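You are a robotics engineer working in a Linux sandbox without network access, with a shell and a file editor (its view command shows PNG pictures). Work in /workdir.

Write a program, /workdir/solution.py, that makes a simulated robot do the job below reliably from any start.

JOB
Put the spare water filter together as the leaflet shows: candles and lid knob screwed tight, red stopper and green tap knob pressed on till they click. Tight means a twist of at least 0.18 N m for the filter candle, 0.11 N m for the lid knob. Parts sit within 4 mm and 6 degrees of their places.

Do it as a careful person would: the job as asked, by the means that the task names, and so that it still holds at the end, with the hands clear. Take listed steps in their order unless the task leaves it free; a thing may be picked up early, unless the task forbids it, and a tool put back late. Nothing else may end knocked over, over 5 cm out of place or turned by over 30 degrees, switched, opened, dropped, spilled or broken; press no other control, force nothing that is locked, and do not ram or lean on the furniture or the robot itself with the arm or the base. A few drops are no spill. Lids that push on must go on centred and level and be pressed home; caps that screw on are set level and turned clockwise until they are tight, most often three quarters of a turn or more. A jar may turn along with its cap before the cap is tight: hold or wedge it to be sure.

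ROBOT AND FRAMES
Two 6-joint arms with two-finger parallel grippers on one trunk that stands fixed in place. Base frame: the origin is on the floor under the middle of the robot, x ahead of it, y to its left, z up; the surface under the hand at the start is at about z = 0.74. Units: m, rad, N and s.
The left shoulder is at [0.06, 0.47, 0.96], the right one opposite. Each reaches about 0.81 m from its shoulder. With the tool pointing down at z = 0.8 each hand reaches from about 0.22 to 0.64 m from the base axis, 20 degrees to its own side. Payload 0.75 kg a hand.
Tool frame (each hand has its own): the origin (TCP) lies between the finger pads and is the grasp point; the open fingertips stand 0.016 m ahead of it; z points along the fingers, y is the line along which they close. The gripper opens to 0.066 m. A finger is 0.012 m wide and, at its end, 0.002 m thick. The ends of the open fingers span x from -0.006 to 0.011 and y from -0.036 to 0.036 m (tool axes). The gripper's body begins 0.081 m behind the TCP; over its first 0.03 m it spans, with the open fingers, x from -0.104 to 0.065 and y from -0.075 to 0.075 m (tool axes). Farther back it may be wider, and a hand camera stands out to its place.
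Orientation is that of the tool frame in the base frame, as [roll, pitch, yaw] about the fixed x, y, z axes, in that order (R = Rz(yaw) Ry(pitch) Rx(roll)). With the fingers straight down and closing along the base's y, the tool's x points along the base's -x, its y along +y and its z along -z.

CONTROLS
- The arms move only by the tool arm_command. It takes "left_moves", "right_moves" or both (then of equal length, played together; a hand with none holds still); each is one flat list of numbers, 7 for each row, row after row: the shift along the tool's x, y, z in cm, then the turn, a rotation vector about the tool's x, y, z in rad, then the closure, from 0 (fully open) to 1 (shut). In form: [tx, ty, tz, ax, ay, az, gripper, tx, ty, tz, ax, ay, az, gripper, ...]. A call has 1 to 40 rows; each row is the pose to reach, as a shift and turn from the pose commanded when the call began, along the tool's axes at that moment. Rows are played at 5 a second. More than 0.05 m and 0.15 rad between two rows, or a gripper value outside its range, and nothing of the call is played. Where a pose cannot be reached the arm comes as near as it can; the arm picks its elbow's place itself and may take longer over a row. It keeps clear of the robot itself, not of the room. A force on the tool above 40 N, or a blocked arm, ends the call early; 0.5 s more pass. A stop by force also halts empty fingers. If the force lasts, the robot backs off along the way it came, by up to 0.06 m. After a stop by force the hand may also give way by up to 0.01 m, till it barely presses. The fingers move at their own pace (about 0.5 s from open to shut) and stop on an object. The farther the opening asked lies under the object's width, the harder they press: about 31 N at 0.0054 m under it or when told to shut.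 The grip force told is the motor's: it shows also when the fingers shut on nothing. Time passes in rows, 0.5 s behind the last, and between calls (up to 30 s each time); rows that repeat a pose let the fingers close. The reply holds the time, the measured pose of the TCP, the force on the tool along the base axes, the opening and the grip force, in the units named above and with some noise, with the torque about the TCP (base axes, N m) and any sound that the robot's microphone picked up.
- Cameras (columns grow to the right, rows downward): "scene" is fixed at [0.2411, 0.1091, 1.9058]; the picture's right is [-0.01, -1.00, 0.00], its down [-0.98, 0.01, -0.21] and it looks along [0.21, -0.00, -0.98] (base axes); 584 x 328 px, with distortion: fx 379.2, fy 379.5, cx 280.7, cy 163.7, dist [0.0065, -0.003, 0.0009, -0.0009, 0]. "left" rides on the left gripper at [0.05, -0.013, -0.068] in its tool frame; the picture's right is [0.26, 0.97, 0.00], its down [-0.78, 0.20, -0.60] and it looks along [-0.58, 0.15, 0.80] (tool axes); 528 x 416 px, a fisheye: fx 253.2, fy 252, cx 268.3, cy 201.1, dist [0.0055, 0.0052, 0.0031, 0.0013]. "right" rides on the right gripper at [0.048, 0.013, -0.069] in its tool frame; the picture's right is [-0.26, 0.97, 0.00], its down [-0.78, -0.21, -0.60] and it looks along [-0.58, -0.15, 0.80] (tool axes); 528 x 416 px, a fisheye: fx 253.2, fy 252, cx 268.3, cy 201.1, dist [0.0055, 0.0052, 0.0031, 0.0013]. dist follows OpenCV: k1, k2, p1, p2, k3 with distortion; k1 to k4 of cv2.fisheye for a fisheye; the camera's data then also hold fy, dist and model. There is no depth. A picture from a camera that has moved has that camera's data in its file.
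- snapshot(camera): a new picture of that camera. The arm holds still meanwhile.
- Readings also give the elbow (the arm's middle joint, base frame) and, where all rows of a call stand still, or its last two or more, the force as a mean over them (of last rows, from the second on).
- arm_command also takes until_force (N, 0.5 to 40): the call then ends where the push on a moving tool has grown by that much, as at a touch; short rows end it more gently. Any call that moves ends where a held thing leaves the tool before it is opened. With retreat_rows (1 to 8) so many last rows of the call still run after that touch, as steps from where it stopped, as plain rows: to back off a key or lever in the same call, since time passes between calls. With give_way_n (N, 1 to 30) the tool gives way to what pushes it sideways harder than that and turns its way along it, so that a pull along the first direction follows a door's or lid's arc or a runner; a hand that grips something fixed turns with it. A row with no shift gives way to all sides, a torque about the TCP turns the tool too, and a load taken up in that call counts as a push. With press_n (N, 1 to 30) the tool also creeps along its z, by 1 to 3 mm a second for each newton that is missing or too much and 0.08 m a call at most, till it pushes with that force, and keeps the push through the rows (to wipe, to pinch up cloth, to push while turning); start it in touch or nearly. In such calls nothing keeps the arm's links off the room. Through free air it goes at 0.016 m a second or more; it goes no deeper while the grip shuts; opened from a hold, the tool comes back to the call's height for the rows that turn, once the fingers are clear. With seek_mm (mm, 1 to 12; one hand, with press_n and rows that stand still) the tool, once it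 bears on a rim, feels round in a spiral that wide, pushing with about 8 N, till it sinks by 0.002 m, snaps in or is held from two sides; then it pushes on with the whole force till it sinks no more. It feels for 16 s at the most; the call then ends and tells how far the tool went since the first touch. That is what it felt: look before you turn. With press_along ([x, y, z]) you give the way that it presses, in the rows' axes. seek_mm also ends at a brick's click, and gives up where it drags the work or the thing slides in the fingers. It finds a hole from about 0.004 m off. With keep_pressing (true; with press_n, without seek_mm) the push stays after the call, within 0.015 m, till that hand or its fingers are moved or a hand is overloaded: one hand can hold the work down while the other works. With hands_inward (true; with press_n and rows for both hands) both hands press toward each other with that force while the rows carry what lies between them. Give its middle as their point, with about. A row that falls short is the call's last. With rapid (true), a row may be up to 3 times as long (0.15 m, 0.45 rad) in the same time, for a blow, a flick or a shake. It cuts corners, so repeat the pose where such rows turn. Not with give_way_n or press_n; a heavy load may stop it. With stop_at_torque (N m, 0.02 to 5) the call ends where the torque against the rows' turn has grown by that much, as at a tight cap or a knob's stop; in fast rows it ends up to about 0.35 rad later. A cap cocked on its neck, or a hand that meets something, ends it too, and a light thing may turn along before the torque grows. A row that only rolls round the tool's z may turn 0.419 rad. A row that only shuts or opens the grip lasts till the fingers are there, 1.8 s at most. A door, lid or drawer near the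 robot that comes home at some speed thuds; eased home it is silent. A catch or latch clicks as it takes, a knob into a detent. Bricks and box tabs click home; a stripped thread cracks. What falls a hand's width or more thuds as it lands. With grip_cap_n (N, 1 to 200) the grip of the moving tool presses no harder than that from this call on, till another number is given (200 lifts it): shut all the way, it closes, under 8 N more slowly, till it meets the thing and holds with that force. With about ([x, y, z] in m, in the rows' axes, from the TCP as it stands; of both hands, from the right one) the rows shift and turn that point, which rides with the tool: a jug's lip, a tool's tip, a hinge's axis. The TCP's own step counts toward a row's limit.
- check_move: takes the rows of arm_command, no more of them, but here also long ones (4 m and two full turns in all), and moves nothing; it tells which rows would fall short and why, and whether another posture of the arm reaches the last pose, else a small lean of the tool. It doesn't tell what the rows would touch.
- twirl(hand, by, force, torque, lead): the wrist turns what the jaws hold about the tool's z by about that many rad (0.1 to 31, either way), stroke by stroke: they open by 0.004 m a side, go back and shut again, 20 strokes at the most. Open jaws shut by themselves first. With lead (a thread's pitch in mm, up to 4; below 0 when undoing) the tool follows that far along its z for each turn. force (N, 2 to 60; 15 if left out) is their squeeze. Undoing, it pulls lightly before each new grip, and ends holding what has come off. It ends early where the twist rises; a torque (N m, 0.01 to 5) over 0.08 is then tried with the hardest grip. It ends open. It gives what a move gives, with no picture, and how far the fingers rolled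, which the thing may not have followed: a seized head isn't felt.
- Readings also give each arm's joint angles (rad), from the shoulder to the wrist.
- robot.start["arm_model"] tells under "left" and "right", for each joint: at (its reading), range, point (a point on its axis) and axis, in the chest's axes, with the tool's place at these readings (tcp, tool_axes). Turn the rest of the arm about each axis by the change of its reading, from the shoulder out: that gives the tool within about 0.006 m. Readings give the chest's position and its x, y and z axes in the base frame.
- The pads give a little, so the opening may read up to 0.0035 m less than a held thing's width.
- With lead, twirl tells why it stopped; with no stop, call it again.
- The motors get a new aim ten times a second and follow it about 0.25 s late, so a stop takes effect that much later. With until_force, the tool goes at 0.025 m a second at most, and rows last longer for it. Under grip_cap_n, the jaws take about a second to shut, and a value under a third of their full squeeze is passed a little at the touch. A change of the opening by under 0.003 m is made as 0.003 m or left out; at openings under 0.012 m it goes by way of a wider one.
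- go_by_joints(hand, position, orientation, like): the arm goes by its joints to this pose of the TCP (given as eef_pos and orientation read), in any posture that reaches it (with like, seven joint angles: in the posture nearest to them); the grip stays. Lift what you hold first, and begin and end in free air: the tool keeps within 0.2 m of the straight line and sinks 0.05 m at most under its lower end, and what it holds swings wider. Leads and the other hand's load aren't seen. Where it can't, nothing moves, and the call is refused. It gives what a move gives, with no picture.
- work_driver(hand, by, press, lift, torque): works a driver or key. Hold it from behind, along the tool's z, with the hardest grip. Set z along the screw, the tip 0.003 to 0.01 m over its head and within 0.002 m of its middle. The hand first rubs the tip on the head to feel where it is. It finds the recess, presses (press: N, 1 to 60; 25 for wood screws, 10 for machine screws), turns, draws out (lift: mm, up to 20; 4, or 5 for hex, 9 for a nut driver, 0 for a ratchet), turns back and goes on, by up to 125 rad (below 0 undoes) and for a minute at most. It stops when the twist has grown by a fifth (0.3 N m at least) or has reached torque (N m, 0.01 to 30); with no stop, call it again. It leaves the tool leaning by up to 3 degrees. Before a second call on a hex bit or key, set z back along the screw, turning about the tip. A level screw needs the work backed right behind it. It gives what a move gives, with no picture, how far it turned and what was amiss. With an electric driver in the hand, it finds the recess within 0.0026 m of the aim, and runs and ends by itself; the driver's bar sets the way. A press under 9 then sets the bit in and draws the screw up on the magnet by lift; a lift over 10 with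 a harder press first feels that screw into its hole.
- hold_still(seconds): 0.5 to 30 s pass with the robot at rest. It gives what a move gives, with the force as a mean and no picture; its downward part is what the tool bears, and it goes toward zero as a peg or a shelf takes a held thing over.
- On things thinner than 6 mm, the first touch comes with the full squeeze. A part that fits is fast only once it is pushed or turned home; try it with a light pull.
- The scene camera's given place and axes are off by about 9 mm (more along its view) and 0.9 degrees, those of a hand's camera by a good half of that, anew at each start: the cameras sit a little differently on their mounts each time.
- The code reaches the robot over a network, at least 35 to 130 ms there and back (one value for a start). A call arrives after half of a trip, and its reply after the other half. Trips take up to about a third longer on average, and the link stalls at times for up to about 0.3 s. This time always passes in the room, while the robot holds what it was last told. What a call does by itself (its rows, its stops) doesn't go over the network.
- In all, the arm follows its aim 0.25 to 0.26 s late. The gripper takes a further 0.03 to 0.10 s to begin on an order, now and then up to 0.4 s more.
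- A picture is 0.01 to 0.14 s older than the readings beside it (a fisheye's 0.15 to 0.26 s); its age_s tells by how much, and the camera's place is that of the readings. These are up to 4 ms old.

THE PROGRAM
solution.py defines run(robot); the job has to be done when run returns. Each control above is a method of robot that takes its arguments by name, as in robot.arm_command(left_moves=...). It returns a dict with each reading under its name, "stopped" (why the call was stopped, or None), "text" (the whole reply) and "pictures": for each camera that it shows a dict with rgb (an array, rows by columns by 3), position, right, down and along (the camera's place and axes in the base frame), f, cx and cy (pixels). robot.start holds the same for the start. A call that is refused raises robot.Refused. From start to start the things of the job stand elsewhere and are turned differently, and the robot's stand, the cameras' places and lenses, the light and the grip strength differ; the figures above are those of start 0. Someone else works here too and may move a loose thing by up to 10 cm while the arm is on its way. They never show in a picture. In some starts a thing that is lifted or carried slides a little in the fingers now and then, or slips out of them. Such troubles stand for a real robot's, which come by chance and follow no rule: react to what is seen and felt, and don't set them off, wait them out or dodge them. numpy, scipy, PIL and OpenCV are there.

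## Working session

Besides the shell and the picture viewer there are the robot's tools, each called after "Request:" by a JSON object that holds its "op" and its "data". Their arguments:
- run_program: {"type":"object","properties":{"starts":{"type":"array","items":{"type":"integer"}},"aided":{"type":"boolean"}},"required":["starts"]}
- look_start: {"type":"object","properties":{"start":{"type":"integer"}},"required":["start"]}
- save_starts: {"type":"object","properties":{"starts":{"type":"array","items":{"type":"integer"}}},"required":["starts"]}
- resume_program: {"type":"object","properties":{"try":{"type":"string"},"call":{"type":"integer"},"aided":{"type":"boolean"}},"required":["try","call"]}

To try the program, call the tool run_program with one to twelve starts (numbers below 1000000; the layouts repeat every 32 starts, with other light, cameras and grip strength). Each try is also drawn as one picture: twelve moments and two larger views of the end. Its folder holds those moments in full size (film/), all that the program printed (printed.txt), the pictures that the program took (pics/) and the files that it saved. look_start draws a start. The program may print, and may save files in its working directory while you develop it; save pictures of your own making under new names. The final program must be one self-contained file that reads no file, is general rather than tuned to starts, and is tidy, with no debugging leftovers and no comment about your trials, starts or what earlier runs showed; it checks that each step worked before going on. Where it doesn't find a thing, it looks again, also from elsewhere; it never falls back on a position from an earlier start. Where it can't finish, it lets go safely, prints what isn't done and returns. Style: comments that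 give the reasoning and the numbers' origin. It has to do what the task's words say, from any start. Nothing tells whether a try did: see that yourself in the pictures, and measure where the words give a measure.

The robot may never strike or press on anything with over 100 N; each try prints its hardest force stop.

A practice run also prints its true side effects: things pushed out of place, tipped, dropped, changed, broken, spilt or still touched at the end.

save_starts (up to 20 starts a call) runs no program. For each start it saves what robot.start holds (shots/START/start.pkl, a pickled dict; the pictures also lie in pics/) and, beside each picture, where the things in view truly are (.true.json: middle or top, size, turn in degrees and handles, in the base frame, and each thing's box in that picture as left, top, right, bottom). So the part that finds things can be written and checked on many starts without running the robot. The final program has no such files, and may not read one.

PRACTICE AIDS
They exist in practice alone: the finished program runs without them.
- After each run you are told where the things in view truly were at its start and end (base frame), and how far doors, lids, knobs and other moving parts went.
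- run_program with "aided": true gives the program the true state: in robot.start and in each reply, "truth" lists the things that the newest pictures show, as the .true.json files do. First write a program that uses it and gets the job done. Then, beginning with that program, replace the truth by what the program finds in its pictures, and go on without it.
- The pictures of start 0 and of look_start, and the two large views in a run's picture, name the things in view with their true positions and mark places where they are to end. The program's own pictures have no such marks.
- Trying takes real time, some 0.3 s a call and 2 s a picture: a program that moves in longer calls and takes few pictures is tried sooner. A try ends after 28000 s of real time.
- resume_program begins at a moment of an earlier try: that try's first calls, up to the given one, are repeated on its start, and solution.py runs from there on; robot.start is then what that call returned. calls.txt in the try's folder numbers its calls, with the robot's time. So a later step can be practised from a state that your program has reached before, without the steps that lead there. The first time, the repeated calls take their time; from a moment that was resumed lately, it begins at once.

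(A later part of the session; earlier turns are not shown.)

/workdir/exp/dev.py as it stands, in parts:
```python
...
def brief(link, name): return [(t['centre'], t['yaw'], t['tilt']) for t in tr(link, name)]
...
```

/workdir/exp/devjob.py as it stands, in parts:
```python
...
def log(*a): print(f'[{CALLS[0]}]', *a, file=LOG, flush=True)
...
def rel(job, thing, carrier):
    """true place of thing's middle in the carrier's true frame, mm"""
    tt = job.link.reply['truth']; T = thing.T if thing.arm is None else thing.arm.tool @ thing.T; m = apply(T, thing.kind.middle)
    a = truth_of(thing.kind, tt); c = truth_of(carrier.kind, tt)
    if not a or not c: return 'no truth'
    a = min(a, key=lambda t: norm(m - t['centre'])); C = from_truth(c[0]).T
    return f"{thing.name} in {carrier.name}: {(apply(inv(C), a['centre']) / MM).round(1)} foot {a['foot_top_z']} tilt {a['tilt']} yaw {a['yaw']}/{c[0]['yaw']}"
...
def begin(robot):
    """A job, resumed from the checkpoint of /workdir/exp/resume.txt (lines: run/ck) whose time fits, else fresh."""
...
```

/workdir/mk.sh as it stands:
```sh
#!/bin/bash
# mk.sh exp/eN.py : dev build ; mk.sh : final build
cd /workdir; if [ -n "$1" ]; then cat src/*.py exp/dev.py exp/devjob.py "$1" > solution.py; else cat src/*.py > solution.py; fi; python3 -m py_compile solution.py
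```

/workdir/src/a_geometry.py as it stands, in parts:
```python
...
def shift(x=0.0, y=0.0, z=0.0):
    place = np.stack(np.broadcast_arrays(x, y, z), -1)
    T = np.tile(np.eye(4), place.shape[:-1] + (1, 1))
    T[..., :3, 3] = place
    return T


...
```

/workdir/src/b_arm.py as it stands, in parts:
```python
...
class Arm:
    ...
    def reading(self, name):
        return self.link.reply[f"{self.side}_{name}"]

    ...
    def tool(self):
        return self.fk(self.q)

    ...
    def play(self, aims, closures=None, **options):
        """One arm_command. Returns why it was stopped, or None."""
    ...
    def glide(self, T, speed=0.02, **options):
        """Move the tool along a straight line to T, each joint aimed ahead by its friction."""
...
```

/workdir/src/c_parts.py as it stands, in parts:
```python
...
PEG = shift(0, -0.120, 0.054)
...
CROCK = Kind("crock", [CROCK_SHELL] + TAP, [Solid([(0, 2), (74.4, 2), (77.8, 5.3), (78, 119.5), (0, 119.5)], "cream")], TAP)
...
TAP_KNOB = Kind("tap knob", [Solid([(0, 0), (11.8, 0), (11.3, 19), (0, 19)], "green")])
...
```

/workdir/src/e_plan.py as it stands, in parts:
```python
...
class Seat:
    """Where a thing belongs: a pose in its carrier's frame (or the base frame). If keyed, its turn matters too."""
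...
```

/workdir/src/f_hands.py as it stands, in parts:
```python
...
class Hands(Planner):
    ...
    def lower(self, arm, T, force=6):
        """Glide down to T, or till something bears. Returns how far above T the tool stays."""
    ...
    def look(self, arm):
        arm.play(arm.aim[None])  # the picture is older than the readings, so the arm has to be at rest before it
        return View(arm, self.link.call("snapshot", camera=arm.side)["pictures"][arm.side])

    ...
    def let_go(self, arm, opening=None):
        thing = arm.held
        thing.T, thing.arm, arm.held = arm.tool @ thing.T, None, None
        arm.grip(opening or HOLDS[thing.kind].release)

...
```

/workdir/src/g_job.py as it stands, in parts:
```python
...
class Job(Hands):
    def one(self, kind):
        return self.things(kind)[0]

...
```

```bash
cd /workdir && cat src/f_hands.py src/g_job.py exp/devjob.py exp/e8.py exp/dev.py lib.py; cat exp/resume.txt
```

```text
# ----------------------------------------------------------------------------
# Looking, taking and setting down
# ----------------------------------------------------------------------------

# Tool places (x, y, z), yaws and leans from which the right hand's camera sees its half of the table from all sides; the
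# left hand takes the mirror image. They differ in every joint, which is what shows the joints' offsets.
SURVEY = [(0.24, -0.50, 0.99, -0.2, 0.0), (0.46, -0.56, 0.96, 1.5, 0.0), (0.50, -0.38, 0.98, -0.5, -0.1),
          (0.42, -0.30, 0.96, 0.9, 0.45), (0.30, -0.28, 1.08, 0.5, -0.25), (0.20, -0.22, 0.98, 0.0, 0.1),
          (0.27, -0.06, 0.98, 1.0, 0.0), (0.43, -0.10, 0.98, -1.2, -0.1), (0.44, -0.13, 0.97, 2.5, -0.2)]
SEEN = 0.22  # the least score of match() that shows a thing to be there
# Freedoms for adjust(): a thing that was seen before, and one in the hand, which the pads centre and square up.
NEARBY = np.array([2 * MM, 2 * MM, 1.5 * MM, 0.01, 0.01, 0.05])
IN_HAND = np.array([2 * MM, 1 * MM, 1 * MM, 0.02, 0.05, 0.03])
# Where a hole is felt for, from where it is seen. The holes leave about 1 mm of play all round.
PECKS = np.vstack([np.zeros(3), 1.6 * MM * circle(6), 3 * MM * circle(10)])


class Mishap(Exception):
    """Something went otherwise than planned; the step is begun anew."""


class Hands(Planner):
    def __init__(self, robot):
        self.link = Link(robot)
        super().__init__([Arm(self.link, side) for side in ("left", "right")])

    # Moving

    def travel(self, arm, T):
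        """Take the tool to T, with the other arm out of the way."""
        for other in self.arms:
            if other is not arm:
                self.park(other)
        self.go(arm, T)
        arm.settle(T, 2 * MM)

    def park(self, arm):
        if abs(arm.q - PARK).max() > 0.1:
            self.go(arm, arm.fk(PARK))

    def go(self, arm, T):
        for line, speed in zip(self.route(arm, T), (0.025, 0.04, 0.02)):
            stopped = len(line) and arm.follow(arm.lead(line), speed)
            if stopped:
                raise Mishap(f"the {arm.side} arm was stopped: {stopped}")

    def lower(self, arm, T, force=6):
        """Glide down to T, or till something bears. Returns how far above T the tool stays."""
        free = arm.reading("wrist_force")[2]
        for _ in range(6):
            before = arm.tool[2, 3]
            stopped = arm.glide(T, until_force=force)
            # Friction in the joints can set the stop off in free air, so it counts only once the tool gains no more.
            bears = (stopped or arm.reading("wrist_force")[2] - free > force + 2) and before - arm.tool[2, 3] < 0.7 * MM
            if bears or arm.tool[2, 3] - T[2, 3] < 0.7 * MM:
                break
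        return arm.tool[2, 3] - T[2, 3]

    def above(self, arm, T, height):
        """T raised by that height, or by as much of it as the arm reaches."""
        raised = shift(z=np.linspace(height, 0, 6)) @ T
        return raised[np.argmax(np.isfinite(arm.strain(arm.ik(raised))))]

    # Looking

    def look(self, arm):
        arm.play(arm.aim[None])  # the picture is older than the readings, so the arm has to be at rest before it
        return View(arm, self.link.call("snapshot", camera=arm.side)["pictures"][arm.side])

    def survey(self):
        views = []
        for arm in self.arms:
            arm.follow([PARK])
        for arm in self.arms:
            for x, y, z, yaw, lean in SURVEY:
                arm.follow([arm.ik(shift(x, y * arm.sign, z) @ spin("z", yaw * arm.sign) @ spin("y", np.pi - lean))])
                views.append(self.look(arm))
            arm.follow([arm.ik(shift(0.35, -0.3 * arm.sign, 1.05) @ spin("y", np.pi)), PARK])
        self.world, self.missing, self.table = first_sight(views, self.arms)
        self.calibration_views = views

    def sighted(self, thing, views, freedom=NEARBY, span=10 * MM, least=SEEN):
        """Refit a thing near where it is believed to be. If it does not show there, the belief is left as it was."""
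        before, best = thing.T, (-1, thing.T)
        for reach in (0, span)[:1 + (span > 0)]:
            thing.T = before
            match(views, thing, self.world, reach, span / 4 + MM)
            adjust(views, {thing: freedom}, self.world, (16, 10, 5, 3, 2)[thing.arm is None:])
            score = match(views, thing, self.world)
            if score > best[0] + 0.1:
                best = (score, thing.T)
        thing.score = best[0]
        thing.T = best[1] if thing.score > least else before
        return thing.score > least

    def views_of(self, place, count, distance=0.13):
        views = []
        for _ in range(count):
            choice = self.viewpoint(place, distance, unlike=views)
            if choice:
                self.travel(*choice)
                views.append(self.look(choice[0]))
        return views

    def find_again(self, thing):
        """Look for a thing that is not where it was believed to be: near there first, then over the whole table."""
        last = thing.middle * [1, 1, 0] + TABLE * UP
        self.world.remove(thing)
        views = self.views_of(last + 0.01 * UP, 3, 0.17)
        found = list(self.world)
        if share_out(views, [thing.kind], found, (self.table > 5 * MM) & (norm(CELLS - last) < 0.2)):
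            self.world.append(thing)
            raise Trouble(f"the {thing.name} is not to be found")
        thing.T, thing.marks = found[-1].T, thing.kind.marks
        self.world.append(thing)

    # Taking and setting down

    def take(self, arm, thing, tool):
        hold, grasp = HOLDS[thing.kind], inv(thing.T) @ tool
        self.travel(arm, self.above(arm, tool, 0.05))
        arm.grip(hold.opening)
        if not self.sighted(thing, [self.look(arm)]):
            self.find_again(thing)
            raise Mishap(f"the {thing.name} had been moved")
        tool = off_table(thing.T @ grasp, hold.opening)
        arm.settle(shift(z=0.025) @ tool)
        if self.lower(arm, shift(z=3 * MM) @ tool) > 4 * MM:
            raise Mishap(f"the hand met something on its way to the {thing.name}")
        arm.settle(tool)
        arm.grip(0)
        if not -6 * MM < arm.width - hold.width < 4 * MM:
            arm.grip(hold.opening)
            raise Mishap(f"the fingers did not close on the {thing.name}")
        thing.T, thing.arm, arm.held, arm.grip_width = inv(arm.tool) @ thing.T, arm, thing, arm.width
        # The pads bring the place that they hold to the middle between them.
        thing.T = shift(y=-apply(thing.T, grasp[:3, 3])[1]) @ thing.T

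    def check_hold(self, arm):
        if arm.width < arm.grip_width - 2 * MM:
            raise Mishap(f"the {arm.held.name} slipped out of the fingers")

    def let_go(self, arm, opening=None):
        thing = arm.held
        thing.T, thing.arm, arm.held = arm.tool @ thing.T, None, None
        arm.grip(opening or HOLDS[thing.kind].release)

    def hover(self, arm, seat, height, rounds=3):
        """Hold the thing at that height over its seat, judging both by eye in the same picture."""
        thing = arm.held
        for _ in range(rounds):
            view = self.look(arm)
            self.check_hold(arm)
            self.sighted(thing, [view], IN_HAND, span=0, least=0.05)
            if seat.carrier and not self.sighted(seat.carrier, [view], span=0) and seat.carrier.in_sight > 25:
                raise Mishap(f"the {seat.carrier.name} is not where it was")
            goal = shift(z=height) @ seat.T
            miss = untwist(inv(goal) @ arm.tool @ thing.T)
            if norm(miss[:2]) < 0.7 * MM and abs(miss[2]) < 2 * MM and norm(miss[3:5]) < 1.5 * DEG:
                break
            arm.settle(goal @ inv(thing.T))
            arm.trim(thing.T[:3, 3], goal[:3, 3])

    def feel_in(self, arm, seat, depth):
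        """Lower the held thing into a seat that takes it `depth` deep. Where it lands on the rim, it is lifted and tried
        a little to the side; dragging it over the rim would turn it in the fingers."""
        thing = arm.held
        for offset in PECKS:
            goal = shift(*offset) @ seat.T
            T = goal @ inv(thing.T)
            arm.settle(shift(z=depth + 3 * MM) @ T)
            arm.trim(thing.T[:3, 3], goal[:3, 3])
            if self.lower(arm, shift(z=-1 * MM) @ T, 4) < depth / 2 + 1 * MM:
                return
            arm.glide(shift(z=4 * MM) @ arm.tool)
        raise Mishap(f"the {thing.name} does not go in")

    def bring(self, arm, seat, height):
        """Carry the held thing to a place over its seat. Returns the seat as turned to suit the hand."""
        turned = self.seating_turn(arm, seat)
        if turned is None:
            raise Mishap(f"the {arm.held.name} lies awkwardly in the hand")
        self.travel(arm, shift(z=height) @ turned.T @ inv(arm.held.T))
        return turned

    def set_down(self, arm, place):
        thing = arm.held
        place = self.bring(arm, place, 0.025)
        self.hover(arm, place, 0.012 if place.carrier else 0.025, 3 if place.carrier else 1)
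        if place.carrier:
            self.feel_in(arm, place, thing.kind.stud)
        else:
            self.lower(arm, shift(z=-1 * MM) @ place.T @ inv(thing.T), 4)
        self.let_go(arm)
        thing.T = place.T


# ----------------------------------------------------------------------------
# The job
# ----------------------------------------------------------------------------

class Job(Hands):
    def one(self, kind):
        return self.things(kind)[0]

    def move(self, thing, seat=None, **goal):
        """Make the next move of a thing. Returns the arm if that now holds it ready for its seat."""
        arm, tool, target = self.next_move(thing, seat, **goal)
        self.take(arm, thing, tool)
        if target is seat:
            return arm
        self.set_down(arm, target)
        return None

    def clear_the_way(self):
        crock = self.one(CROCK)
        self.site = self.choose_site(crock)
        for _ in range(14):
            hindrances = self.in_the_way(crock, self.site)
            if not hindrances:
                return
            thing, takers, allowed = hindrances[0]
            self.move(thing, takers=takers, keep_clear=allowed)

    def draw_crock(self):
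        crock = self.one(CROCK)
        for _ in range(4):
            if norm((crock.T[:3, 3] - self.site)[:2]) < 0.012:
                return
            arm, tool, leg = self.drag_leg(crock, self.site)
            self.take(arm, crock, tool)
            start, sag = arm.tool, arm.sag
            for share in np.r_[np.linspace(0, 1, int(norm(leg) / 0.04) + 2)[1:], 1]:
                arm.glide(shift(*leg * share) @ start, 0.01)
            arm.follow([arm.q + sag], 0.01)
            self.let_go(arm, HOLDS[CROCK].opening)
            crock.T = upright(crock.T)
            arm.glide(self.above(arm, arm.tool, 0.04))
            views = self.views_of(crock.middle + 0.06 * UP, 2)
            self.sighted(crock, views, ON_TABLE, 0.03)
            find_turn(views, crock, self.world)
            self.sighted(crock, views, ON_TABLE, 0)


def upright(T):
    return shift(*T[:2, 3], TABLE) @ spin("z", np.arctan2(T[1, 0], T[0, 0]))


# ---- dev wrapper: logging and checkpoints
import os, time, traceback
KINDS = {k.name: k for k in (CROCK, CHAMBER, LID, COLLAR, CARTRIDGE, SEAL, TAP_KNOB, LID_KNOB, STOPPER, CANDLE, HOLDER, LEAFLET)}
LOG = open('log.txt', 'w'); CALLS = [0]; VIEWS = []
def log(*a): print(f'[{CALLS[0]}]', *a, file=LOG, flush=True)
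_call = Link.call
def call(self, control, **k):
    r = _call(self, control, **k); CALLS[0] += 1
    if r.get('stopped') or re.search('click|crack|thud|hear|sound', r['text']) or control in ('twirl',) or 'seek_mm' in k: log('   >>', control, {a: b for a, b in k.items() if 'moves' not in a}, extra(r))
    return r
Link.call = call
def state_of(job):
    return dict(arms=[{k: v for k, v in a.__dict__.items() if k not in ('link', 'held')} for a in job.arms], calls=CALLS[0],
                things=[(t.name, {k: v for k, v in t.__dict__.items() if k not in ('kind', 'arm', 'marks')}, t.arm and t.arm.side, len(t.marks) > len(t.kind.marks)) for t in job.world],
                rest={k: v for k, v in job.__dict__.items() if k in ('table', 'site')})
def restore(job, s):
    for a, d in zip(job.arms, s['arms']): a.__dict__.update(d); a.held = None
    job.world = []; job.__dict__.update(s['rest']); job.missing = []
    for n, d, side, keyed in s['things']:
        t = Thing(KINDS[n], d['T']); t.__dict__.update(d); job.world.append(t)
        if keyed: t.marks = t.kind.marks + t.kind.keys
        if side: t.arm = [a for a in job.arms if a.side == side][0]; t.arm.held = t
def checkpoint(job, name):
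    pickle.dump(state_of(job), open(f'ck_{name}.pkl', 'wb')); log('CHECKPOINT', name, f't={job.link.reply["time"]:.0f}')
def resume(job, path):
    s = pickle.load(open('/workdir/runs/' + path, 'rb')); restore(job, s); CALLS[0] = s['calls']
def where(job, thing):
    T = thing.T if thing.arm is None else thing.arm.tool @ thing.T
    return miss(thing, job.link.reply['truth'], T) if 'truth' in job.link.reply else thing.name
_look = Hands.look
def look(self, arm):
    v = _look(self, arm); VIEWS.append(v)
    pickle.dump((arm.side, v.lens, arm.width, state_of(self), self.link.reply.get('truth')), open(f'view_{CALLS[0]:04d}.pkl', 'wb')); v.n = CALLS[0]
    return v
Hands.look = look
_sighted = Hands.sighted
def sighted(self, thing, views, *a, **k):
    before = thing.T; r = _sighted(self, thing, views, *a, **k); d = inv(before) @ thing.T
    log(f'  saw {"held " if thing.arm else ""}{where(self, thing)} score {thing.score:.2f} moved {norm(thing.middle - apply(before, thing.kind.middle)) / MM:.1f}/{norm(untwist(d)[3:]) / DEG:.1f}')
    if views: cv2.imwrite(f'v_{views[-1].n:04d}.jpg', draw(views[-1], self.world, 1.5)[..., ::-1])
    return r
Hands.sighted = sighted
def traced(name, show=lambda self, r, *a, **k: ''):
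    f = getattr(Job, name)
    def g(self, *a, **k):
        t = time.time(); r = f(self, *a, **k); log(f' {name} {show(self, r, *a, **k)} ({time.time() - t:.0f}s)'); return r
    setattr(Job, name, g)
traced('next_move', lambda s, r, t, *a, **k: f'{t.name} {r[0].side} lean {lean_of(r[1]) / DEG:.0f} -> {r[2].carrier and r[2].carrier.name} {r[2].T[:3, 3].round(3)}')
traced('take', lambda s, r, arm, t, tool: f'{t.name} width {arm.width / MM:.1f} tool miss {((arm.tool[:3, 3] - tool[:3, 3]) / MM).round(1)}')
traced('lower', lambda s, r, arm, *a, **k: f'{r / MM:.1f} F {arm.reading("wrist_force")}')
traced('set_down', lambda s, r, arm, p: '')
traced('drag_leg', lambda s, r, *a: f'{r[0].side} {r[2]}')
def rel(job, thing, carrier):
    """true place of thing's middle in the carrier's true frame, mm"""
    tt = job.link.reply['truth']; T = thing.T if thing.arm is None else thing.arm.tool @ thing.T; m = apply(T, thing.kind.middle)
    a = truth_of(thing.kind, tt); c = truth_of(carrier.kind, tt)
    if not a or not c: return 'no truth'
    a = min(a, key=lambda t: norm(m - t['centre'])); C = from_truth(c[0]).T
    return f"{thing.name} in {carrier.name}: {(apply(inv(C), a['centre']) / MM).round(1)} foot {a['foot_top_z']} tilt {a['tilt']} yaw {a['yaw']}/{c[0]['yaw']}"
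_lower = Job.lower
def lower(self, arm, *a, **k):
    r = _lower(self, arm, *a, **k)
    if arm.held and 'truth' in self.link.reply: log('      held', where(self, arm.held), '|', rel(self, arm.held, min([t for t in self.world if t.kind in (HOLDER, CROCK)], key=lambda t: norm(t.middle - arm.tool[:3, 3]))))
    return r
Job.lower = lower
def begin(robot):
    """A job, resumed from the checkpoint of /workdir/exp/resume.txt (lines: run/ck) whose time fits, else fresh."""
    job = Job(robot)
    if robot.start['time'] > 1:
        S = [(p, pickle.load(open('/workdir/runs/' + p, 'rb'))) for p in open('/workdir/exp/resume.txt').read().split()]
        p = min(S, key=lambda e: sum(abs(d['aim'] - a.q).sum() for d, a in zip(e[1]['arms'], job.arms)))[0]
        resume(job, p); log('resumed', p); job.stage = p.split('ck_')[1][:-4]
    else: job.stage = ''
    return job
def run(robot):
    job = begin(robot)
    try:
        job.draw_crock(); checkpoint(job, 'drawn')
        knob, crock = job.one(TAP_KNOB), job.one(CROCK); seat = Seat(crock, PEG)
        arm = job.move(knob, seat) or job.move(knob, seat)
        seat = job.bring(arm, seat, 0.03); job.hover(arm, seat, 0.014); log(rel(job, knob, crock)); checkpoint(job, 'tap_hover')
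        job.lower(arm, seat.T @ inv(knob.T)); log(rel(job, knob, crock))
        for k in range(6):
            arm.follow(arm.ik(shift(z=-0.0015) @ arm.fk(arm.aim))[None]); log(k, rel(job, knob, crock), (arm.tool @ knob.T)[2, 3] - seat.T[2, 3], arm.reading('wrist_force'))
            if job.link.sounds: break
        job.let_go(arm); arm.glide(shift(z=0.04) @ arm.tool); job.look(arm); log(rel(job, knob, crock))
    except Exception: log(traceback.format_exc())


# ---- development helpers
import pickle
np.set_printoptions(precision=4, suppress=True, linewidth=170)
CAL = {8: {'right': ([0.3, 0, 0.3, -1.5, 2.1, -0.1], [8.5, 0.8, 1.5, -2.2, -0.2, 1.5]), 'left': ([0.9, -0.1, 0.2, -3.2, -1.3, 1.9], [-1.9, -1.8, 0.6, 1.2, 3.7, -3.6])}}
def set_cal(arm, s):
    o, b = CAL[s][arm.side]; arm.offsets = np.radians(o); arm.base = shift(*arm.shoulder) @ twist(np.array(b) * MM) @ shift(*-arm.shoulder)
def down(p, yaw=0., tilt=0.): return shift(*p) @ spin('z', yaw) @ spin('y', np.pi - tilt)
def tr(link, name): return [t for t in link.reply['truth'] if t['name'] == name]
def brief(link, name): return [(t['centre'], t['yaw'], t['tilt']) for t in tr(link, name)]
def extra(reply):
    return ' | '.join(l for l in reply['text'].split('\n') if not re.match(r'(left_|right_|chest|time|truth|right joints|left joints)', l))[:400]
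NAMES = {'water filter leaflet': 'LEAFLET', 'filter crock': 'CROCK', 'upper chamber': 'CHAMBER', 'filter lid': 'LID', 'filter collar': 'COLLAR', 'mineral cartridge': 'CARTRIDGE', 'candle seal': 'SEAL', 'tap knob': 'TAP_KNOB', 'lid knob': 'LID_KNOB', 'blanking stopper': 'STOPPER', 'filter candle': 'CANDLE', 'candle holder': 'HOLDER'}
def truth_of(kind, truth): return [t for t in truth if t['name'] in NAMES and globals()[NAMES[t['name']]] is kind]
def miss(thing, truth, T=None):
    T = thing.T if T is None else T; m = apply(T, thing.kind.middle if thing.kind is not CROCK else [0, -0.026, 0.06]); ts = truth_of(thing.kind, truth)
    if not ts: return f'{thing.name}: no truth'
    t = min(ts, key=lambda t: norm(m - t['centre'])); s = f"{thing.name} {' '.join('%.1f' % v for v in (m - t['centre']) / MM)}"
    if thing.kind in (CROCK, CHAMBER, HOLDER, LEAFLET): s += f" yaw {wrap(np.arctan2(T[1,0], T[0,0]) - t['yaw'] * DEG) / DEG:.1f}"
    if t['tilt'] or T[2, 2] < 0.9995: s += f" tilt {np.arccos(np.clip(T[2,2],-1,1)) / DEG:.0f}/{t['tilt']}"
    return s
def draw(view, world, S=2, reach=3):
    im = cv2.resize(view.lens['rgb'], None, fx=S, fy=S, interpolation=cv2.INTER_CUBIC)
    for st in [view.outline(t, world) for t in world if t.arm in (None, view.arm)] + [view.finger_outline()]:
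        for colour, P, N in st:
            off, _, sight, found = view.edges(colour, P, N, reach)
            for p, s, f in zip(view.project(P), sight, found & (abs(off) < 2)):
                if s: cv2.circle(im, tuple(np.round((p * S + (S - 1) / 2) * 8).astype(int)), 7, (0, 255, 0) if f else (255, 0, 255), -1, cv2.LINE_AA, 3)
    return im[::-1, ::-1]
def sheet(ims, cols, out='/workdir/v/a.png', f=1):
    while len(ims) % cols: ims = ims + [ims[0] * 0]
    W = np.vstack([np.hstack(ims[i:i + cols]) for i in range(0, len(ims), cols)])
    if f != 1: W = cv2.resize(W, None, fx=f, fy=f, interpolation=cv2.INTER_AREA)
    cv2.imwrite(out, W[..., ::-1])
def load_survey(run):
    start, log = pickle.load(open(f'/workdir/runs/{run}/log.pkl', 'rb'))
    class Rb: pass
    rb = Rb(); rb.start = start; link = Link(rb); arms = {h: Arm(link, h) for h in ('left', 'right')}
    return arms, [View(arms[h], p) for h, p, r in log], log[-1][2]['truth']
def load_old(run, arms=None):
    L = pickle.load(open(f'/workdir/runs/{run}/log.pkl', 'rb'))
    class Rb: pass
    rb = Rb(); rb.start = L[0][1]; link = Link(rb); arms = arms or {h: Arm(link, h) for h in ('left', 'right')}; views = []; r = rb.start
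    for e in L:
        if e[0] != 'snap': r = e[-1]
        elif e[1] in arms and r[e[1] + '_grip_width'] > 0.064:
            v = View(arms[e[1]], e[2]['pictures'][e[1]])
            if v.q[4] < 1.95: views.append(v)
    return arms, views, r['truth']
def rectify(view, T, half, res=0.25, gamma=1., tick=10, lines=()):
    a = np.arange(-half[0], half[0], res) + res / 2; b = -(np.arange(-half[1], half[1], res) + res / 2)
    P = np.stack(np.meshgrid(a, b, [0]), -1)[:, :, 0] * MM
    im = (255 * (sample(view.lens['rgb'], view.project(apply(inv(view.camera) @ T, P))) / 255.) ** gamma).astype(np.uint8).copy()
    px = lambda x, y: (int(round((x + half[0]) / res)), int(round((half[1] - y) / res)))
    for x in range(-int(half[0]) // tick * tick, int(half[0]) + 1, tick):
        for y in range(-int(half[1]) // tick * tick, int(half[1]) + 1, tick): cv2.circle(im, px(x, y), 3 if x == y == 0 else 1, (255, 255, 0), -1)
    for l in lines: cv2.polylines(im, [np.array([px(*p) for p in l])], False, (0, 255, 0), 1)
    return im
def from_truth(t):
    k = globals()[NAMES[t['name']]]; T = shift(t['centre'][0], t['centre'][1], t['foot_top_z'][0]) @ spin('z', t['yaw'] * DEG)
    return Thing(k, T @ shift(y=0.026) if k is CROCK else T)
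import glob
exec(''.join(open(f).read() for f in sorted(glob.glob('/workdir/src/*.py'))+['/workdir/exp/dev.py']))
import os
def load_view(run, n):
    """(view, job-like world, truth) of a dev picture"""
    side, lens, width, s, truth = pickle.load(open(f'/workdir/runs/{run}/view_{n:04d}.pkl', 'rb'))
    class Rb: pass
    rb = Rb(); rb.start = dict(pickle.load(open('/workdir/shots/0/start.pkl', 'rb'))); rb.start[side + '_grip_width'] = width
    job = Job(rb); restore(job, s); arm = [a for a in job.arms if a.side == side][0]
    return View(arm, lens), job, truth
_d = open('/workdir/exp/devjob.py').read()
KINDS = {k.name: k for k in (CROCK, CHAMBER, LID, COLLAR, CARTRIDGE, SEAL, TAP_KNOB, LID_KNOB, STOPPER, CANDLE, HOLDER, LEAFLET)}
exec(_d[_d.index('def restore'):_d.index('def checkpoint')])
def load_ck(path):
    class Rb: pass
    rb = Rb(); rb.start = dict(pickle.load(open('/workdir/shots/0/start.pkl', 'rb'))); job = Job(rb); restore(job, pickle.load(open('/workdir/runs/' + path, 'rb')))
    return job
013_start3/ck_cleared.pkl 013_start13/ck_cleared.pkl
```

```bash
cd /workdir && ls v | head -80; ls runs; ls runs/014_start13 | head -50; cat runs/014_start13/log.txt | cut -c1-250; tail -5 runs/014_start13/calls.txt; python3 -c "
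import json;d=json.load(open('shots/0/pics/000_scene.true.json')); print(json.dumps(d)[:3500])"
```

```text
a.png
b.png
o1.txt
o2.txt
scenes0.png
scenes16.png
scenes24.png
scenes8.png
003_start3
004_start8
005_start8
006_start27
006_start4
006_start8
007_start8
008_start8
009_start8
010_start0
010_start10
010_start13
010_start17
010_start24
010_start29
010_start3
010_start6
010_start7
010_start8
011_start13
011_start3
012_start13
012_start3
013_start13
013_start3
014_start13
calls.txt
ck_drawn.pkl
ck_tap_hover.pkl
film
film.png
log.txt
pics
printed.txt
solution.py
v_0177.jpg
v_0202.jpg
v_0213.jpg
v_0223.jpg
view_0177.pkl
view_0202.pkl
view_0213.pkl
view_0223.pkl
view_0235.pkl
[171] resumed 013_start13/ck_cleared.pkl
[171]  drag_leg right [-0.1946 -0.0299 -0.    ] (0s)
[177]   saw crock -1.5 -3.6 0.7 yaw -0.1 score 0.69 moved 1.0/0.3
[183]  lower -1.1 F [-0.7, -0.2, 2.2] (2s)
[186]  take crock width 6.8 tool miss [0.3 1.  0.9] (16s)
[195]   saw crock -0.9 -5.3 0.0 yaw -2.8 score 0.00 moved 0.0/0.0
[195]   saw crock -0.9 -5.3 0.0 yaw -2.8 score 0.00 moved 0.0/0.0
[195] CHECKPOINT drawn t=280
[195]  next_move tap knob right lean 5 -> crock [ 0.223 -0.069  0.794] (0s)
[202]   saw tap knob -3.2 -4.2 -0.1 score 0.67 moved 0.8/0.2
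[204]  lower -0.8 F [-0.3, -0.1, 0.9] (1s)
[206]  take tap knob width 22.6 tool miss [0.4 0.8 0.9] (12s)
[213]   saw held tap knob -1.3 -3.1 -1.0 score 0.65 moved 0.8/0.5
[213]   saw crock -0.6 -3.9 -0.3 yaw -0.2 score 0.46 moved 1.5/2.8
[223]   saw held tap knob -1.0 -2.8 -0.8 tilt 1/1 score 0.54 moved 0.5/0.3
[223]   saw crock -0.6 -3.9 -0.3 yaw -0.2 score 0.07 moved 0.0/0.0
[223] tap knob in crock: [   0.9 -120.1   75. ] foot [0.804, 0.825] tilt 1 yaw -165.0/-93.0
[223] CHECKPOINT tap_hover t=312
[224]    >> arm_command {'until_force': 6} stopped in row 1 (right hand): the force on the tool changed by as much as was asked; the commanded pose now lies on the row's line, as far along as the tool got
[225]    >> arm_command {'until_force': 6} stopped in row 1 (right hand): the force on the tool changed by as much as was asked; the commanded pose now lies on the row's line, as far along as the tool got
[225]  lower 4.6 F [0.6, 2.0, 4.1] (3s)
[225]       held tap knob -1.0 -2.9 -0.3 tilt 1/1 | tap knob in crock: [  -0.1 -120.1   67. ] foot [0.797, 0.818] tilt 1 yaw -165.0/-93.0
[225] tap knob in crock: [  -0.1 -120.1   67. ] foot [0.797, 0.818] tilt 1 yaw -165.0/-93.0
[226] 0 tap knob in crock: [  -0.1 -120.1   67. ] foot [0.797, 0.818] tilt 1 yaw -165.0/-93.0 0.004591923299155032 [1.1, 1.6, 6.0]
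[227] 1 tap knob in crock: [  -0.1 -120.1   67. ] foot [0.797, 0.817] tilt 1 yaw -165.0/-93.0 0.0044858615022836945 [0.3, -0.2, 9.2]
[228] 2 tap knob in crock: [  -0.1 -120.1   67. ] foot [0.797, 0.817] tilt 1 yaw -165.0/-93.0 0.004479915710401516 [-1.4, -1.5, 8.1]
[229] 3 tap knob in crock: [  -0.1 -120.1   67. ] foot [0.797, 0.817] tilt 1 yaw -165.0/-93.0 0.004480551370983132 [-1.5, -3.4, 10.6]
[230] 4 tap knob in crock: [  -0.1 -120.1   67. ] foot [0.797, 0.817] tilt 1 yaw -165.0/-93.0 0.004481388004667575 [-1.8, -5.1, 10.0]
[231] 5 tap knob in crock: [  -0.1 -120.1   67. ] foot [0.797, 0.817] tilt 1 yaw -165.0/-93.0 0.004482023561019899 [-2.9, -5.9, 12.0]
[235] tap knob in crock: [  -0.1 -120.1   67. ] foot [0.797, 0.817] tilt 0 yaw -165.0/-93.0
231 319.6 s arm_command
232 321.6 s arm_command
233 323.2 s arm_command
234 324.0 s arm_command
235 324.0 s snapshot
{"time_s": 0.0, "things": [{"name": "filter crock", "centre": [0.597, 0.117, 0.8], "size": [0.156, 0.208, 0.12], "yaw": -90.0, "tilt": 0, "foot_top_z": [0.74, 0.86], "box": [253, 83, 307, 160]}, {"name": "mineral cartridge", "centre": [0.413, 0.462, 0.778], "size": [0.044, 0.044, 0.076], "yaw": 112.0, "tilt": 0, "foot_top_z": [0.74, 0.816], "box": [153, 177, 176, 196]}, {"name": "filter collar", "centre": [0.632, 0.316, 0.75], "size": [0.162, 0.162, 0.02], "yaw": -88.0, "tilt": 0, "foot_top_z": [0.74, 0.76], "box": [191, 93, 243, 141]}, {"name": "upper chamber", "centre": [0.69, -0.237, 0.787], "size": [0.152, 0.152, 0.095], "yaw": -61.0, "tilt": 0, "foot_top_z": [0.74, 0.835], "box": [368, 65, 425, 122]}, {"name": "filter lid", "centre": [0.421, 0.325, 0.762], "size": [0.154, 0.154, 0.044], "yaw": -175.0, "tilt": 0, "foot_top_z": [0.74, 0.784], "box": [200, 161, 238, 211]}, {"name": "candle seal", "centre": [0.508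, -0.194, 0.745], "size": [0.036, 0.036, 0.01], "yaw": 174.0, "tilt": 0, "foot_top_z": [0.74, 0.75], "box": [375, 149, 388, 161]}, {"name": "candle seal", "centre": [0.376, 0.101, 0.745], "size": [0.036, 0.036, 0.01], "yaw": 76.0, "tilt": 0, "foot_top_z": [0.74, 0.75], "box": [281, 193, 292, 206]}, {"name": "tap knob", "centre": [0.345, -0.156, 0.75], "size": [0.024, 0.024, 0.02], "yaw": 84.0, "tilt": 0, "foot_top_z": [0.74, 0.76], "box": [368, 206, 378, 212]}, {"name": "blanking stopper", "centre": [0.491, -0.162, 0.749], "size": [0.022, 0.022, 0.041], "yaw": 126.0, "tilt": 97, "foot_top_z": [0.733, 0.765], "box": [371, 160, 378, 167]}, {"name": "lid knob", "centre": [0.629, 0.495, 0.751], "size": [0.032, 0.032, 0.022], "yaw": -26.0, "tilt": 0, "foot_top_z": [0.74, 0.762], "box": [155, 114, 167, 126]}, {"name": "filter candle", "centre": [0.424, -0.395, 0.757], "size": [0.036, 0.036, 0.082], "yaw": -135.0, "tilt": 92, "foot_top_z": [0.732, 0.782], "box": [439, 170, 464, 192]}, {"name": "filter candle", "centre": [0.391, -0.034, 0.757], "size": [0.036, 0.036, 0.082], "yaw": 24.0, "tilt": 91, "foot_top_z": [0.735, 0.779], "box": [318, 185, 344, 202]}, {"name": "candle holder", "centre": [0.42, -0.235, 0.748], "size": [0.18, 0.056, 0.016], "yaw": -90.0, "tilt": 0, "foot_top_z": [0.74, 0.756], "box": [387, 174, 429, 193]}]}
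```

View /workdir/start0/pics/000_scene.png

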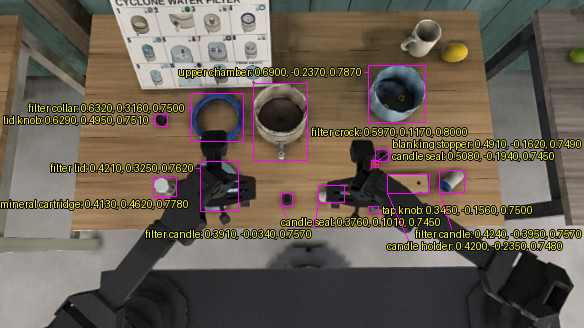

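```bash
cd /workdir && echo "014_start13/ck_tap_hover.pkl" > exp/resume.txt && cat > exp/e9.py <<'E'
def run(robot):
    job = begin(robot)
    try:
        knob, crock = job.one(TAP_KNOB), job.one(CROCK); arm = knob.arm
        seat = Seat(crock, PEG); T = shift(z=-0.014) @ arm.tool
        job.lower(arm, T); log(rel(job, knob, crock))
        for f in (8, 12, 16, 20, 25, 30):
            arm.play(np.array([arm.aim] * 5), press_n=f)
            log(f, rel(job, knob, crock), brief(job.link, 'filter crock'), arm.tool[:3, 3], arm.reading('wrist_force'), arm.reading('torque'), job.link.reply['text'][-300:])
            if job.link.sounds: break
        job.let_go(arm); arm.glide(shift(z=0.04) @ arm.tool); job.look(arm); log(rel(job, knob, crock))
        log(job.link.reply['truth'])
    except Exception: log(traceback.format_exc())
E
./mk.sh exp/e9.py; sed -n 220,226p runs/014_start13/calls.txt
```

```text
220 310.6 s arm_command
221 311.4 s arm_command
222 312.2 s arm_command
223 312.2 s snapshot
224 313.8 s arm_command
225 315.0 s arm_command
226 315.8 s arm_command
```

Request:
{"op": "resume_program", "data": {"try": "014_start13", "call": 223, "aided": true}}

```text
start 13: the program ran to its end; ended at 329 s after 12 calls; force stops 0; side effects: wf tap is still touched; picture: runs/015_start13/film.png
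truly, at the start (base frame, m): filter crock middle [0.518, -0.043, 0.8], turned -96.0 degrees; mineral cartridge middle [0.471, 0.314, 0.778], turned -141.0 degrees; filter collar middle [0.544, 0.17, 0.75], turned 85.0 degrees; upper chamber middle [0.629, -0.271, 0.787], turned 6.0 degrees; filter lid middle [0.347, 0.154, 0.762], turned -88.0 degrees; candle seal middle [0.536, -0.402, 0.745], turned 77.0 degrees; candle seal middle [0.76, -0.344, 0.745], turned -103.0 degrees; tap knob middle [0.298, -0.533, 0.75], turned -171.0 degrees; blanking stopper middle [0.472, -0.304, 0.749], turned -146.0 degrees; lid knob middle [0.542, 0.387, 0.751], turned -19.0 degrees; filter candle middle [0.437, -0.186, 0.757], turned 93.0 degrees; filter candle middle [0.452, -0.366, 0.757], turned 106.0 degrees; candle holder middle [0.37, -0.385, 0.748], turned -90.0 degrees
truly, at the end (base frame, m): filter crock middle [0.315, -0.084, 0.803], turned -99.0 degrees; mineral cartridge middle [0.471, 0.314, 0.778], turned -141.0 degrees; filter collar middle [0.544, 0.17, 0.75], turned 85.0 degrees; upper chamber middle [0.629, -0.271, 0.787], turned 6.0 degrees; filter lid middle [0.347, 0.154, 0.762], turned -88.0 degrees; candle seal middle [0.536, -0.402, 0.745], turned 77.0 degrees; candle seal middle [0.76, -0.344, 0.745], turned -103.0 degrees; tap knob middle [0.222, -0.069, 0.811], turned -171.0 degrees; blanking stopper middle [0.472, -0.304, 0.749], turned -146.0 degrees; lid knob middle [0.503, -0.214, 0.751], turned -15.0 degrees; filter candle middle [0.37, -0.322, 0.788], turned -71.0 degrees; filter candle middle [0.452, -0.366, 0.757], turned 106.0 degrees; candle holder middle [0.37, -0.384, 0.748], turned -90.0 degrees
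```

```bash
cd /workdir && cut -c1-700 runs/015_start13/log.txt
```

```text
[223] resumed 014_start13/ck_tap_hover.pkl
[224]    >> arm_command {'until_force': 6} stopped in row 1 (right hand): the force on the tool changed by as much as was asked; the commanded pose now lies on the row's line, as far along as the tool got
[225]    >> arm_command {'until_force': 6} stopped in row 1 (right hand): the force on the tool changed by as much as was asked; the commanded pose now lies on the row's line, as far along as the tool got
[225]  lower 6.6 F [0.2, 2.4, 4.7] (3s)
[225]       held tap knob -0.5 -3.2 -0.4 tilt 1/1 | tap knob in crock: [  -0.  -121.1   67. ] foot [0.797, 0.818] tilt 1 yaw -165.0/-93.0
[225] tap knob in crock: [  -0.  -121.1   67. ] foot [0.797, 0.818] tilt 1 yaw -165.0/-93.0
[226] 8 tap knob in crock: [  -0.1 -120.1   67. ] foot [0.797, 0.817] tilt 1 yaw -165.0/-93.0 [([0.317, -0.073, 0.8], -93.0, 0)] [ 0.2246 -0.0711  0.8135] [-2.2, -3.8, 11.2] [-0.14, 0.06, 0.05] _force: 32.5
right_joint angles: [1.141, 0.504, 0.0, 1.726, 0.112, 0.915, 1.185]
right_elbow: [0.1421, -0.291, 1.194]
right joints allow a turn about the tool's z of: [1.745, -4.189]
chest position: [-0.0, -0.0001, 0.9598]
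chest axes: [[1.0, 0.0, 0.0001], [0.0, 1.0, 0.0001], [-0.0001, -0.0001, 1.0]]
[227] 12 tap knob in crock: [  -0.1 -120.1   67. ] foot [0.797, 0.817] tilt 1 yaw -165.0/-93.0 [([0.317, -0.073, 0.8], -93.0, 0)] [ 0.2246 -0.071   0.8134] [-2.5, -4.9, 13.2] [-0.05, 0.09, 0.01] _force: 32.1
right_joint angles: [1.141, 0.504, 0.0, 1.726, 0.112, 0.913, 1.183]
right_elbow: [0.1421, -0.291, 1.194]
right joints allow a turn about the tool's z of: [1.745, -4.189]
chest position: [-0.0, -0.0001, 0.9598]
chest axes: [[1.0, 0.0, 0.0001], [0.0, 1.0, 0.0001], [-0.0001, -0.0001, 1.0]]
[228]    >> arm_command {'press_n': 16} heard: snap
[228] 16 tap knob in crock: [  -0.  -121.1   66. ] foot [0.796, 0.816] tilt 1 yaw -165.0/-93.0 [([0.317, -0.073, 0.8], -93.0, 0)] [ 0.2247 -0.0712  0.8124] [-2.3, -7.2, 18.2] [-0.18, 0.08, 0.0] ht_joint angles: [1.14, 0.506, 0.0, 1.726, 0.113, 0.913, 1.183]
right_elbow: [0.1419, -0.2902, 1.1931]
right joints allow a turn about the tool's z of: [1.745, -4.189]
chest position: [-0.0001, -0.0001, 0.9598]
chest axes: [[1.0, 0.0, 0.0002], [0.0, 1.0, 0.0001], [-0.0002, -0.0001, 1.0]]
heard: snap
[229] 20 tap knob in crock: [   0.6 -120.2   66. ] foot [0.796, 0.816] tilt 0 yaw -166.0/-94.0 [([0.316, -0.073, 0.8], -94.0, 0)] [ 0.2248 -0.0704  0.8121] [-2.6, -7.1, 20.3] [-0.24, 0.15, 0.04] force: 32.7
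right_joint angles: [1.14, 0.508, 0.0, 1.726, 0.115, 0.908, 1.182]
right_elbow: [0.1431, -0.29, 1.193]
right joints allow a turn about the tool's z of: [1.745, -4.189]
chest position: [-0.0001, -0.0001, 0.9598]
chest axes: [[1.0, 0.0, 0.0002], [0.0, 1.0, 0.0001], [-0.0002, -0.0001, 1.0]]
[230] 25 tap knob in crock: [   0.9 -121.    66. ] foot [0.796, 0.816] tilt 0 yaw -171.0/-99.0 [([0.316, -0.076, 0.8], -99.0, 0)] [ 0.2252 -0.066   0.8094] [-1.9, -6.3, 22.2] [-0.24, 0.14, 0.05] orce: 33.0
right_joint angles: [1.143, 0.513, 0.0, 1.726, 0.119, 0.881, 1.18]
right_elbow: [0.143, -0.2889, 1.192]
right joints allow a turn about the tool's z of: [1.745, -4.189]
chest position: [-0.0001, -0.0001, 0.9598]
chest axes: [[1.0, 0.0, 0.0002], [0.0, 1.0, 0.0001], [-0.0002, -0.0001, 1.0]]
[231] 30 tap knob in crock: [   0.5 -119.9   68. ] foot [0.788, 0.812] tilt 7 yaw -173.0/-102.0 [([0.308, -0.076, 0.805], -102.0, 7)] [ 0.2199 -0.0611  0.797 ] [-3.6, -1.6, 19.8] [-0.1, 0.13, 0.02] finger_force: 32.9
right_joint angles: [1.157, 0.541, 0.0, 1.728, 0.126, 0.846, 1.18]
right_elbow: [0.1432, -0.2819, 1.1859]
right joints allow a turn about the tool's z of: [1.745, -4.189]
chest position: [-0.0001, -0.0, 0.9598]
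chest axes: [[1.0, 0.0, 0.0002], [0.0, 1.0, 0.0], [-0.0002, 0.0, 1.0]]
[235] tap knob in crock: [  -0.3 -120.2   71. ] foot [0.801, 0.822] tilt 2 yaw -171.0/-99.0
[235] [{'name': 'filter crock', 'centre': [0.315, -0.084, 0.803], 'size': [0.156, 0.208, 0.12], 'yaw': -99.0, 'tilt': 2, 'foot_top_z': [0.74, 0.865]}, {'name': 'mineral cartridge', 'centre': [0.471, 0.314, 0.778], 'size': [0.044, 0.044, 0.076], 'yaw': -141.0, 'tilt': 0, 'foot_top_z': [0.74, 0.816]}, {'name': 'filter collar', 'centre': [0.544, 0.17, 0.75], 'size': [0.162, 0.162, 0.02], 'yaw': 85.0, 'tilt': 0, 'foot_top_z': [0.74, 0.76]}, {'name': 'upper chamber', 'centre': [0.629, -0.271, 0.787], 'size': [0.152, 0.152, 0.095], 'yaw': 6.0, 'tilt': 0, 'foot_top_z': [0.74, 0.835]}, {'name': 'filter lid', 'centre': [0.347, 0.154, 0.762], 'size': [0.154, 0.154, 0.044], 'yaw': -88.0, 'tilt': 0, 'fo
```

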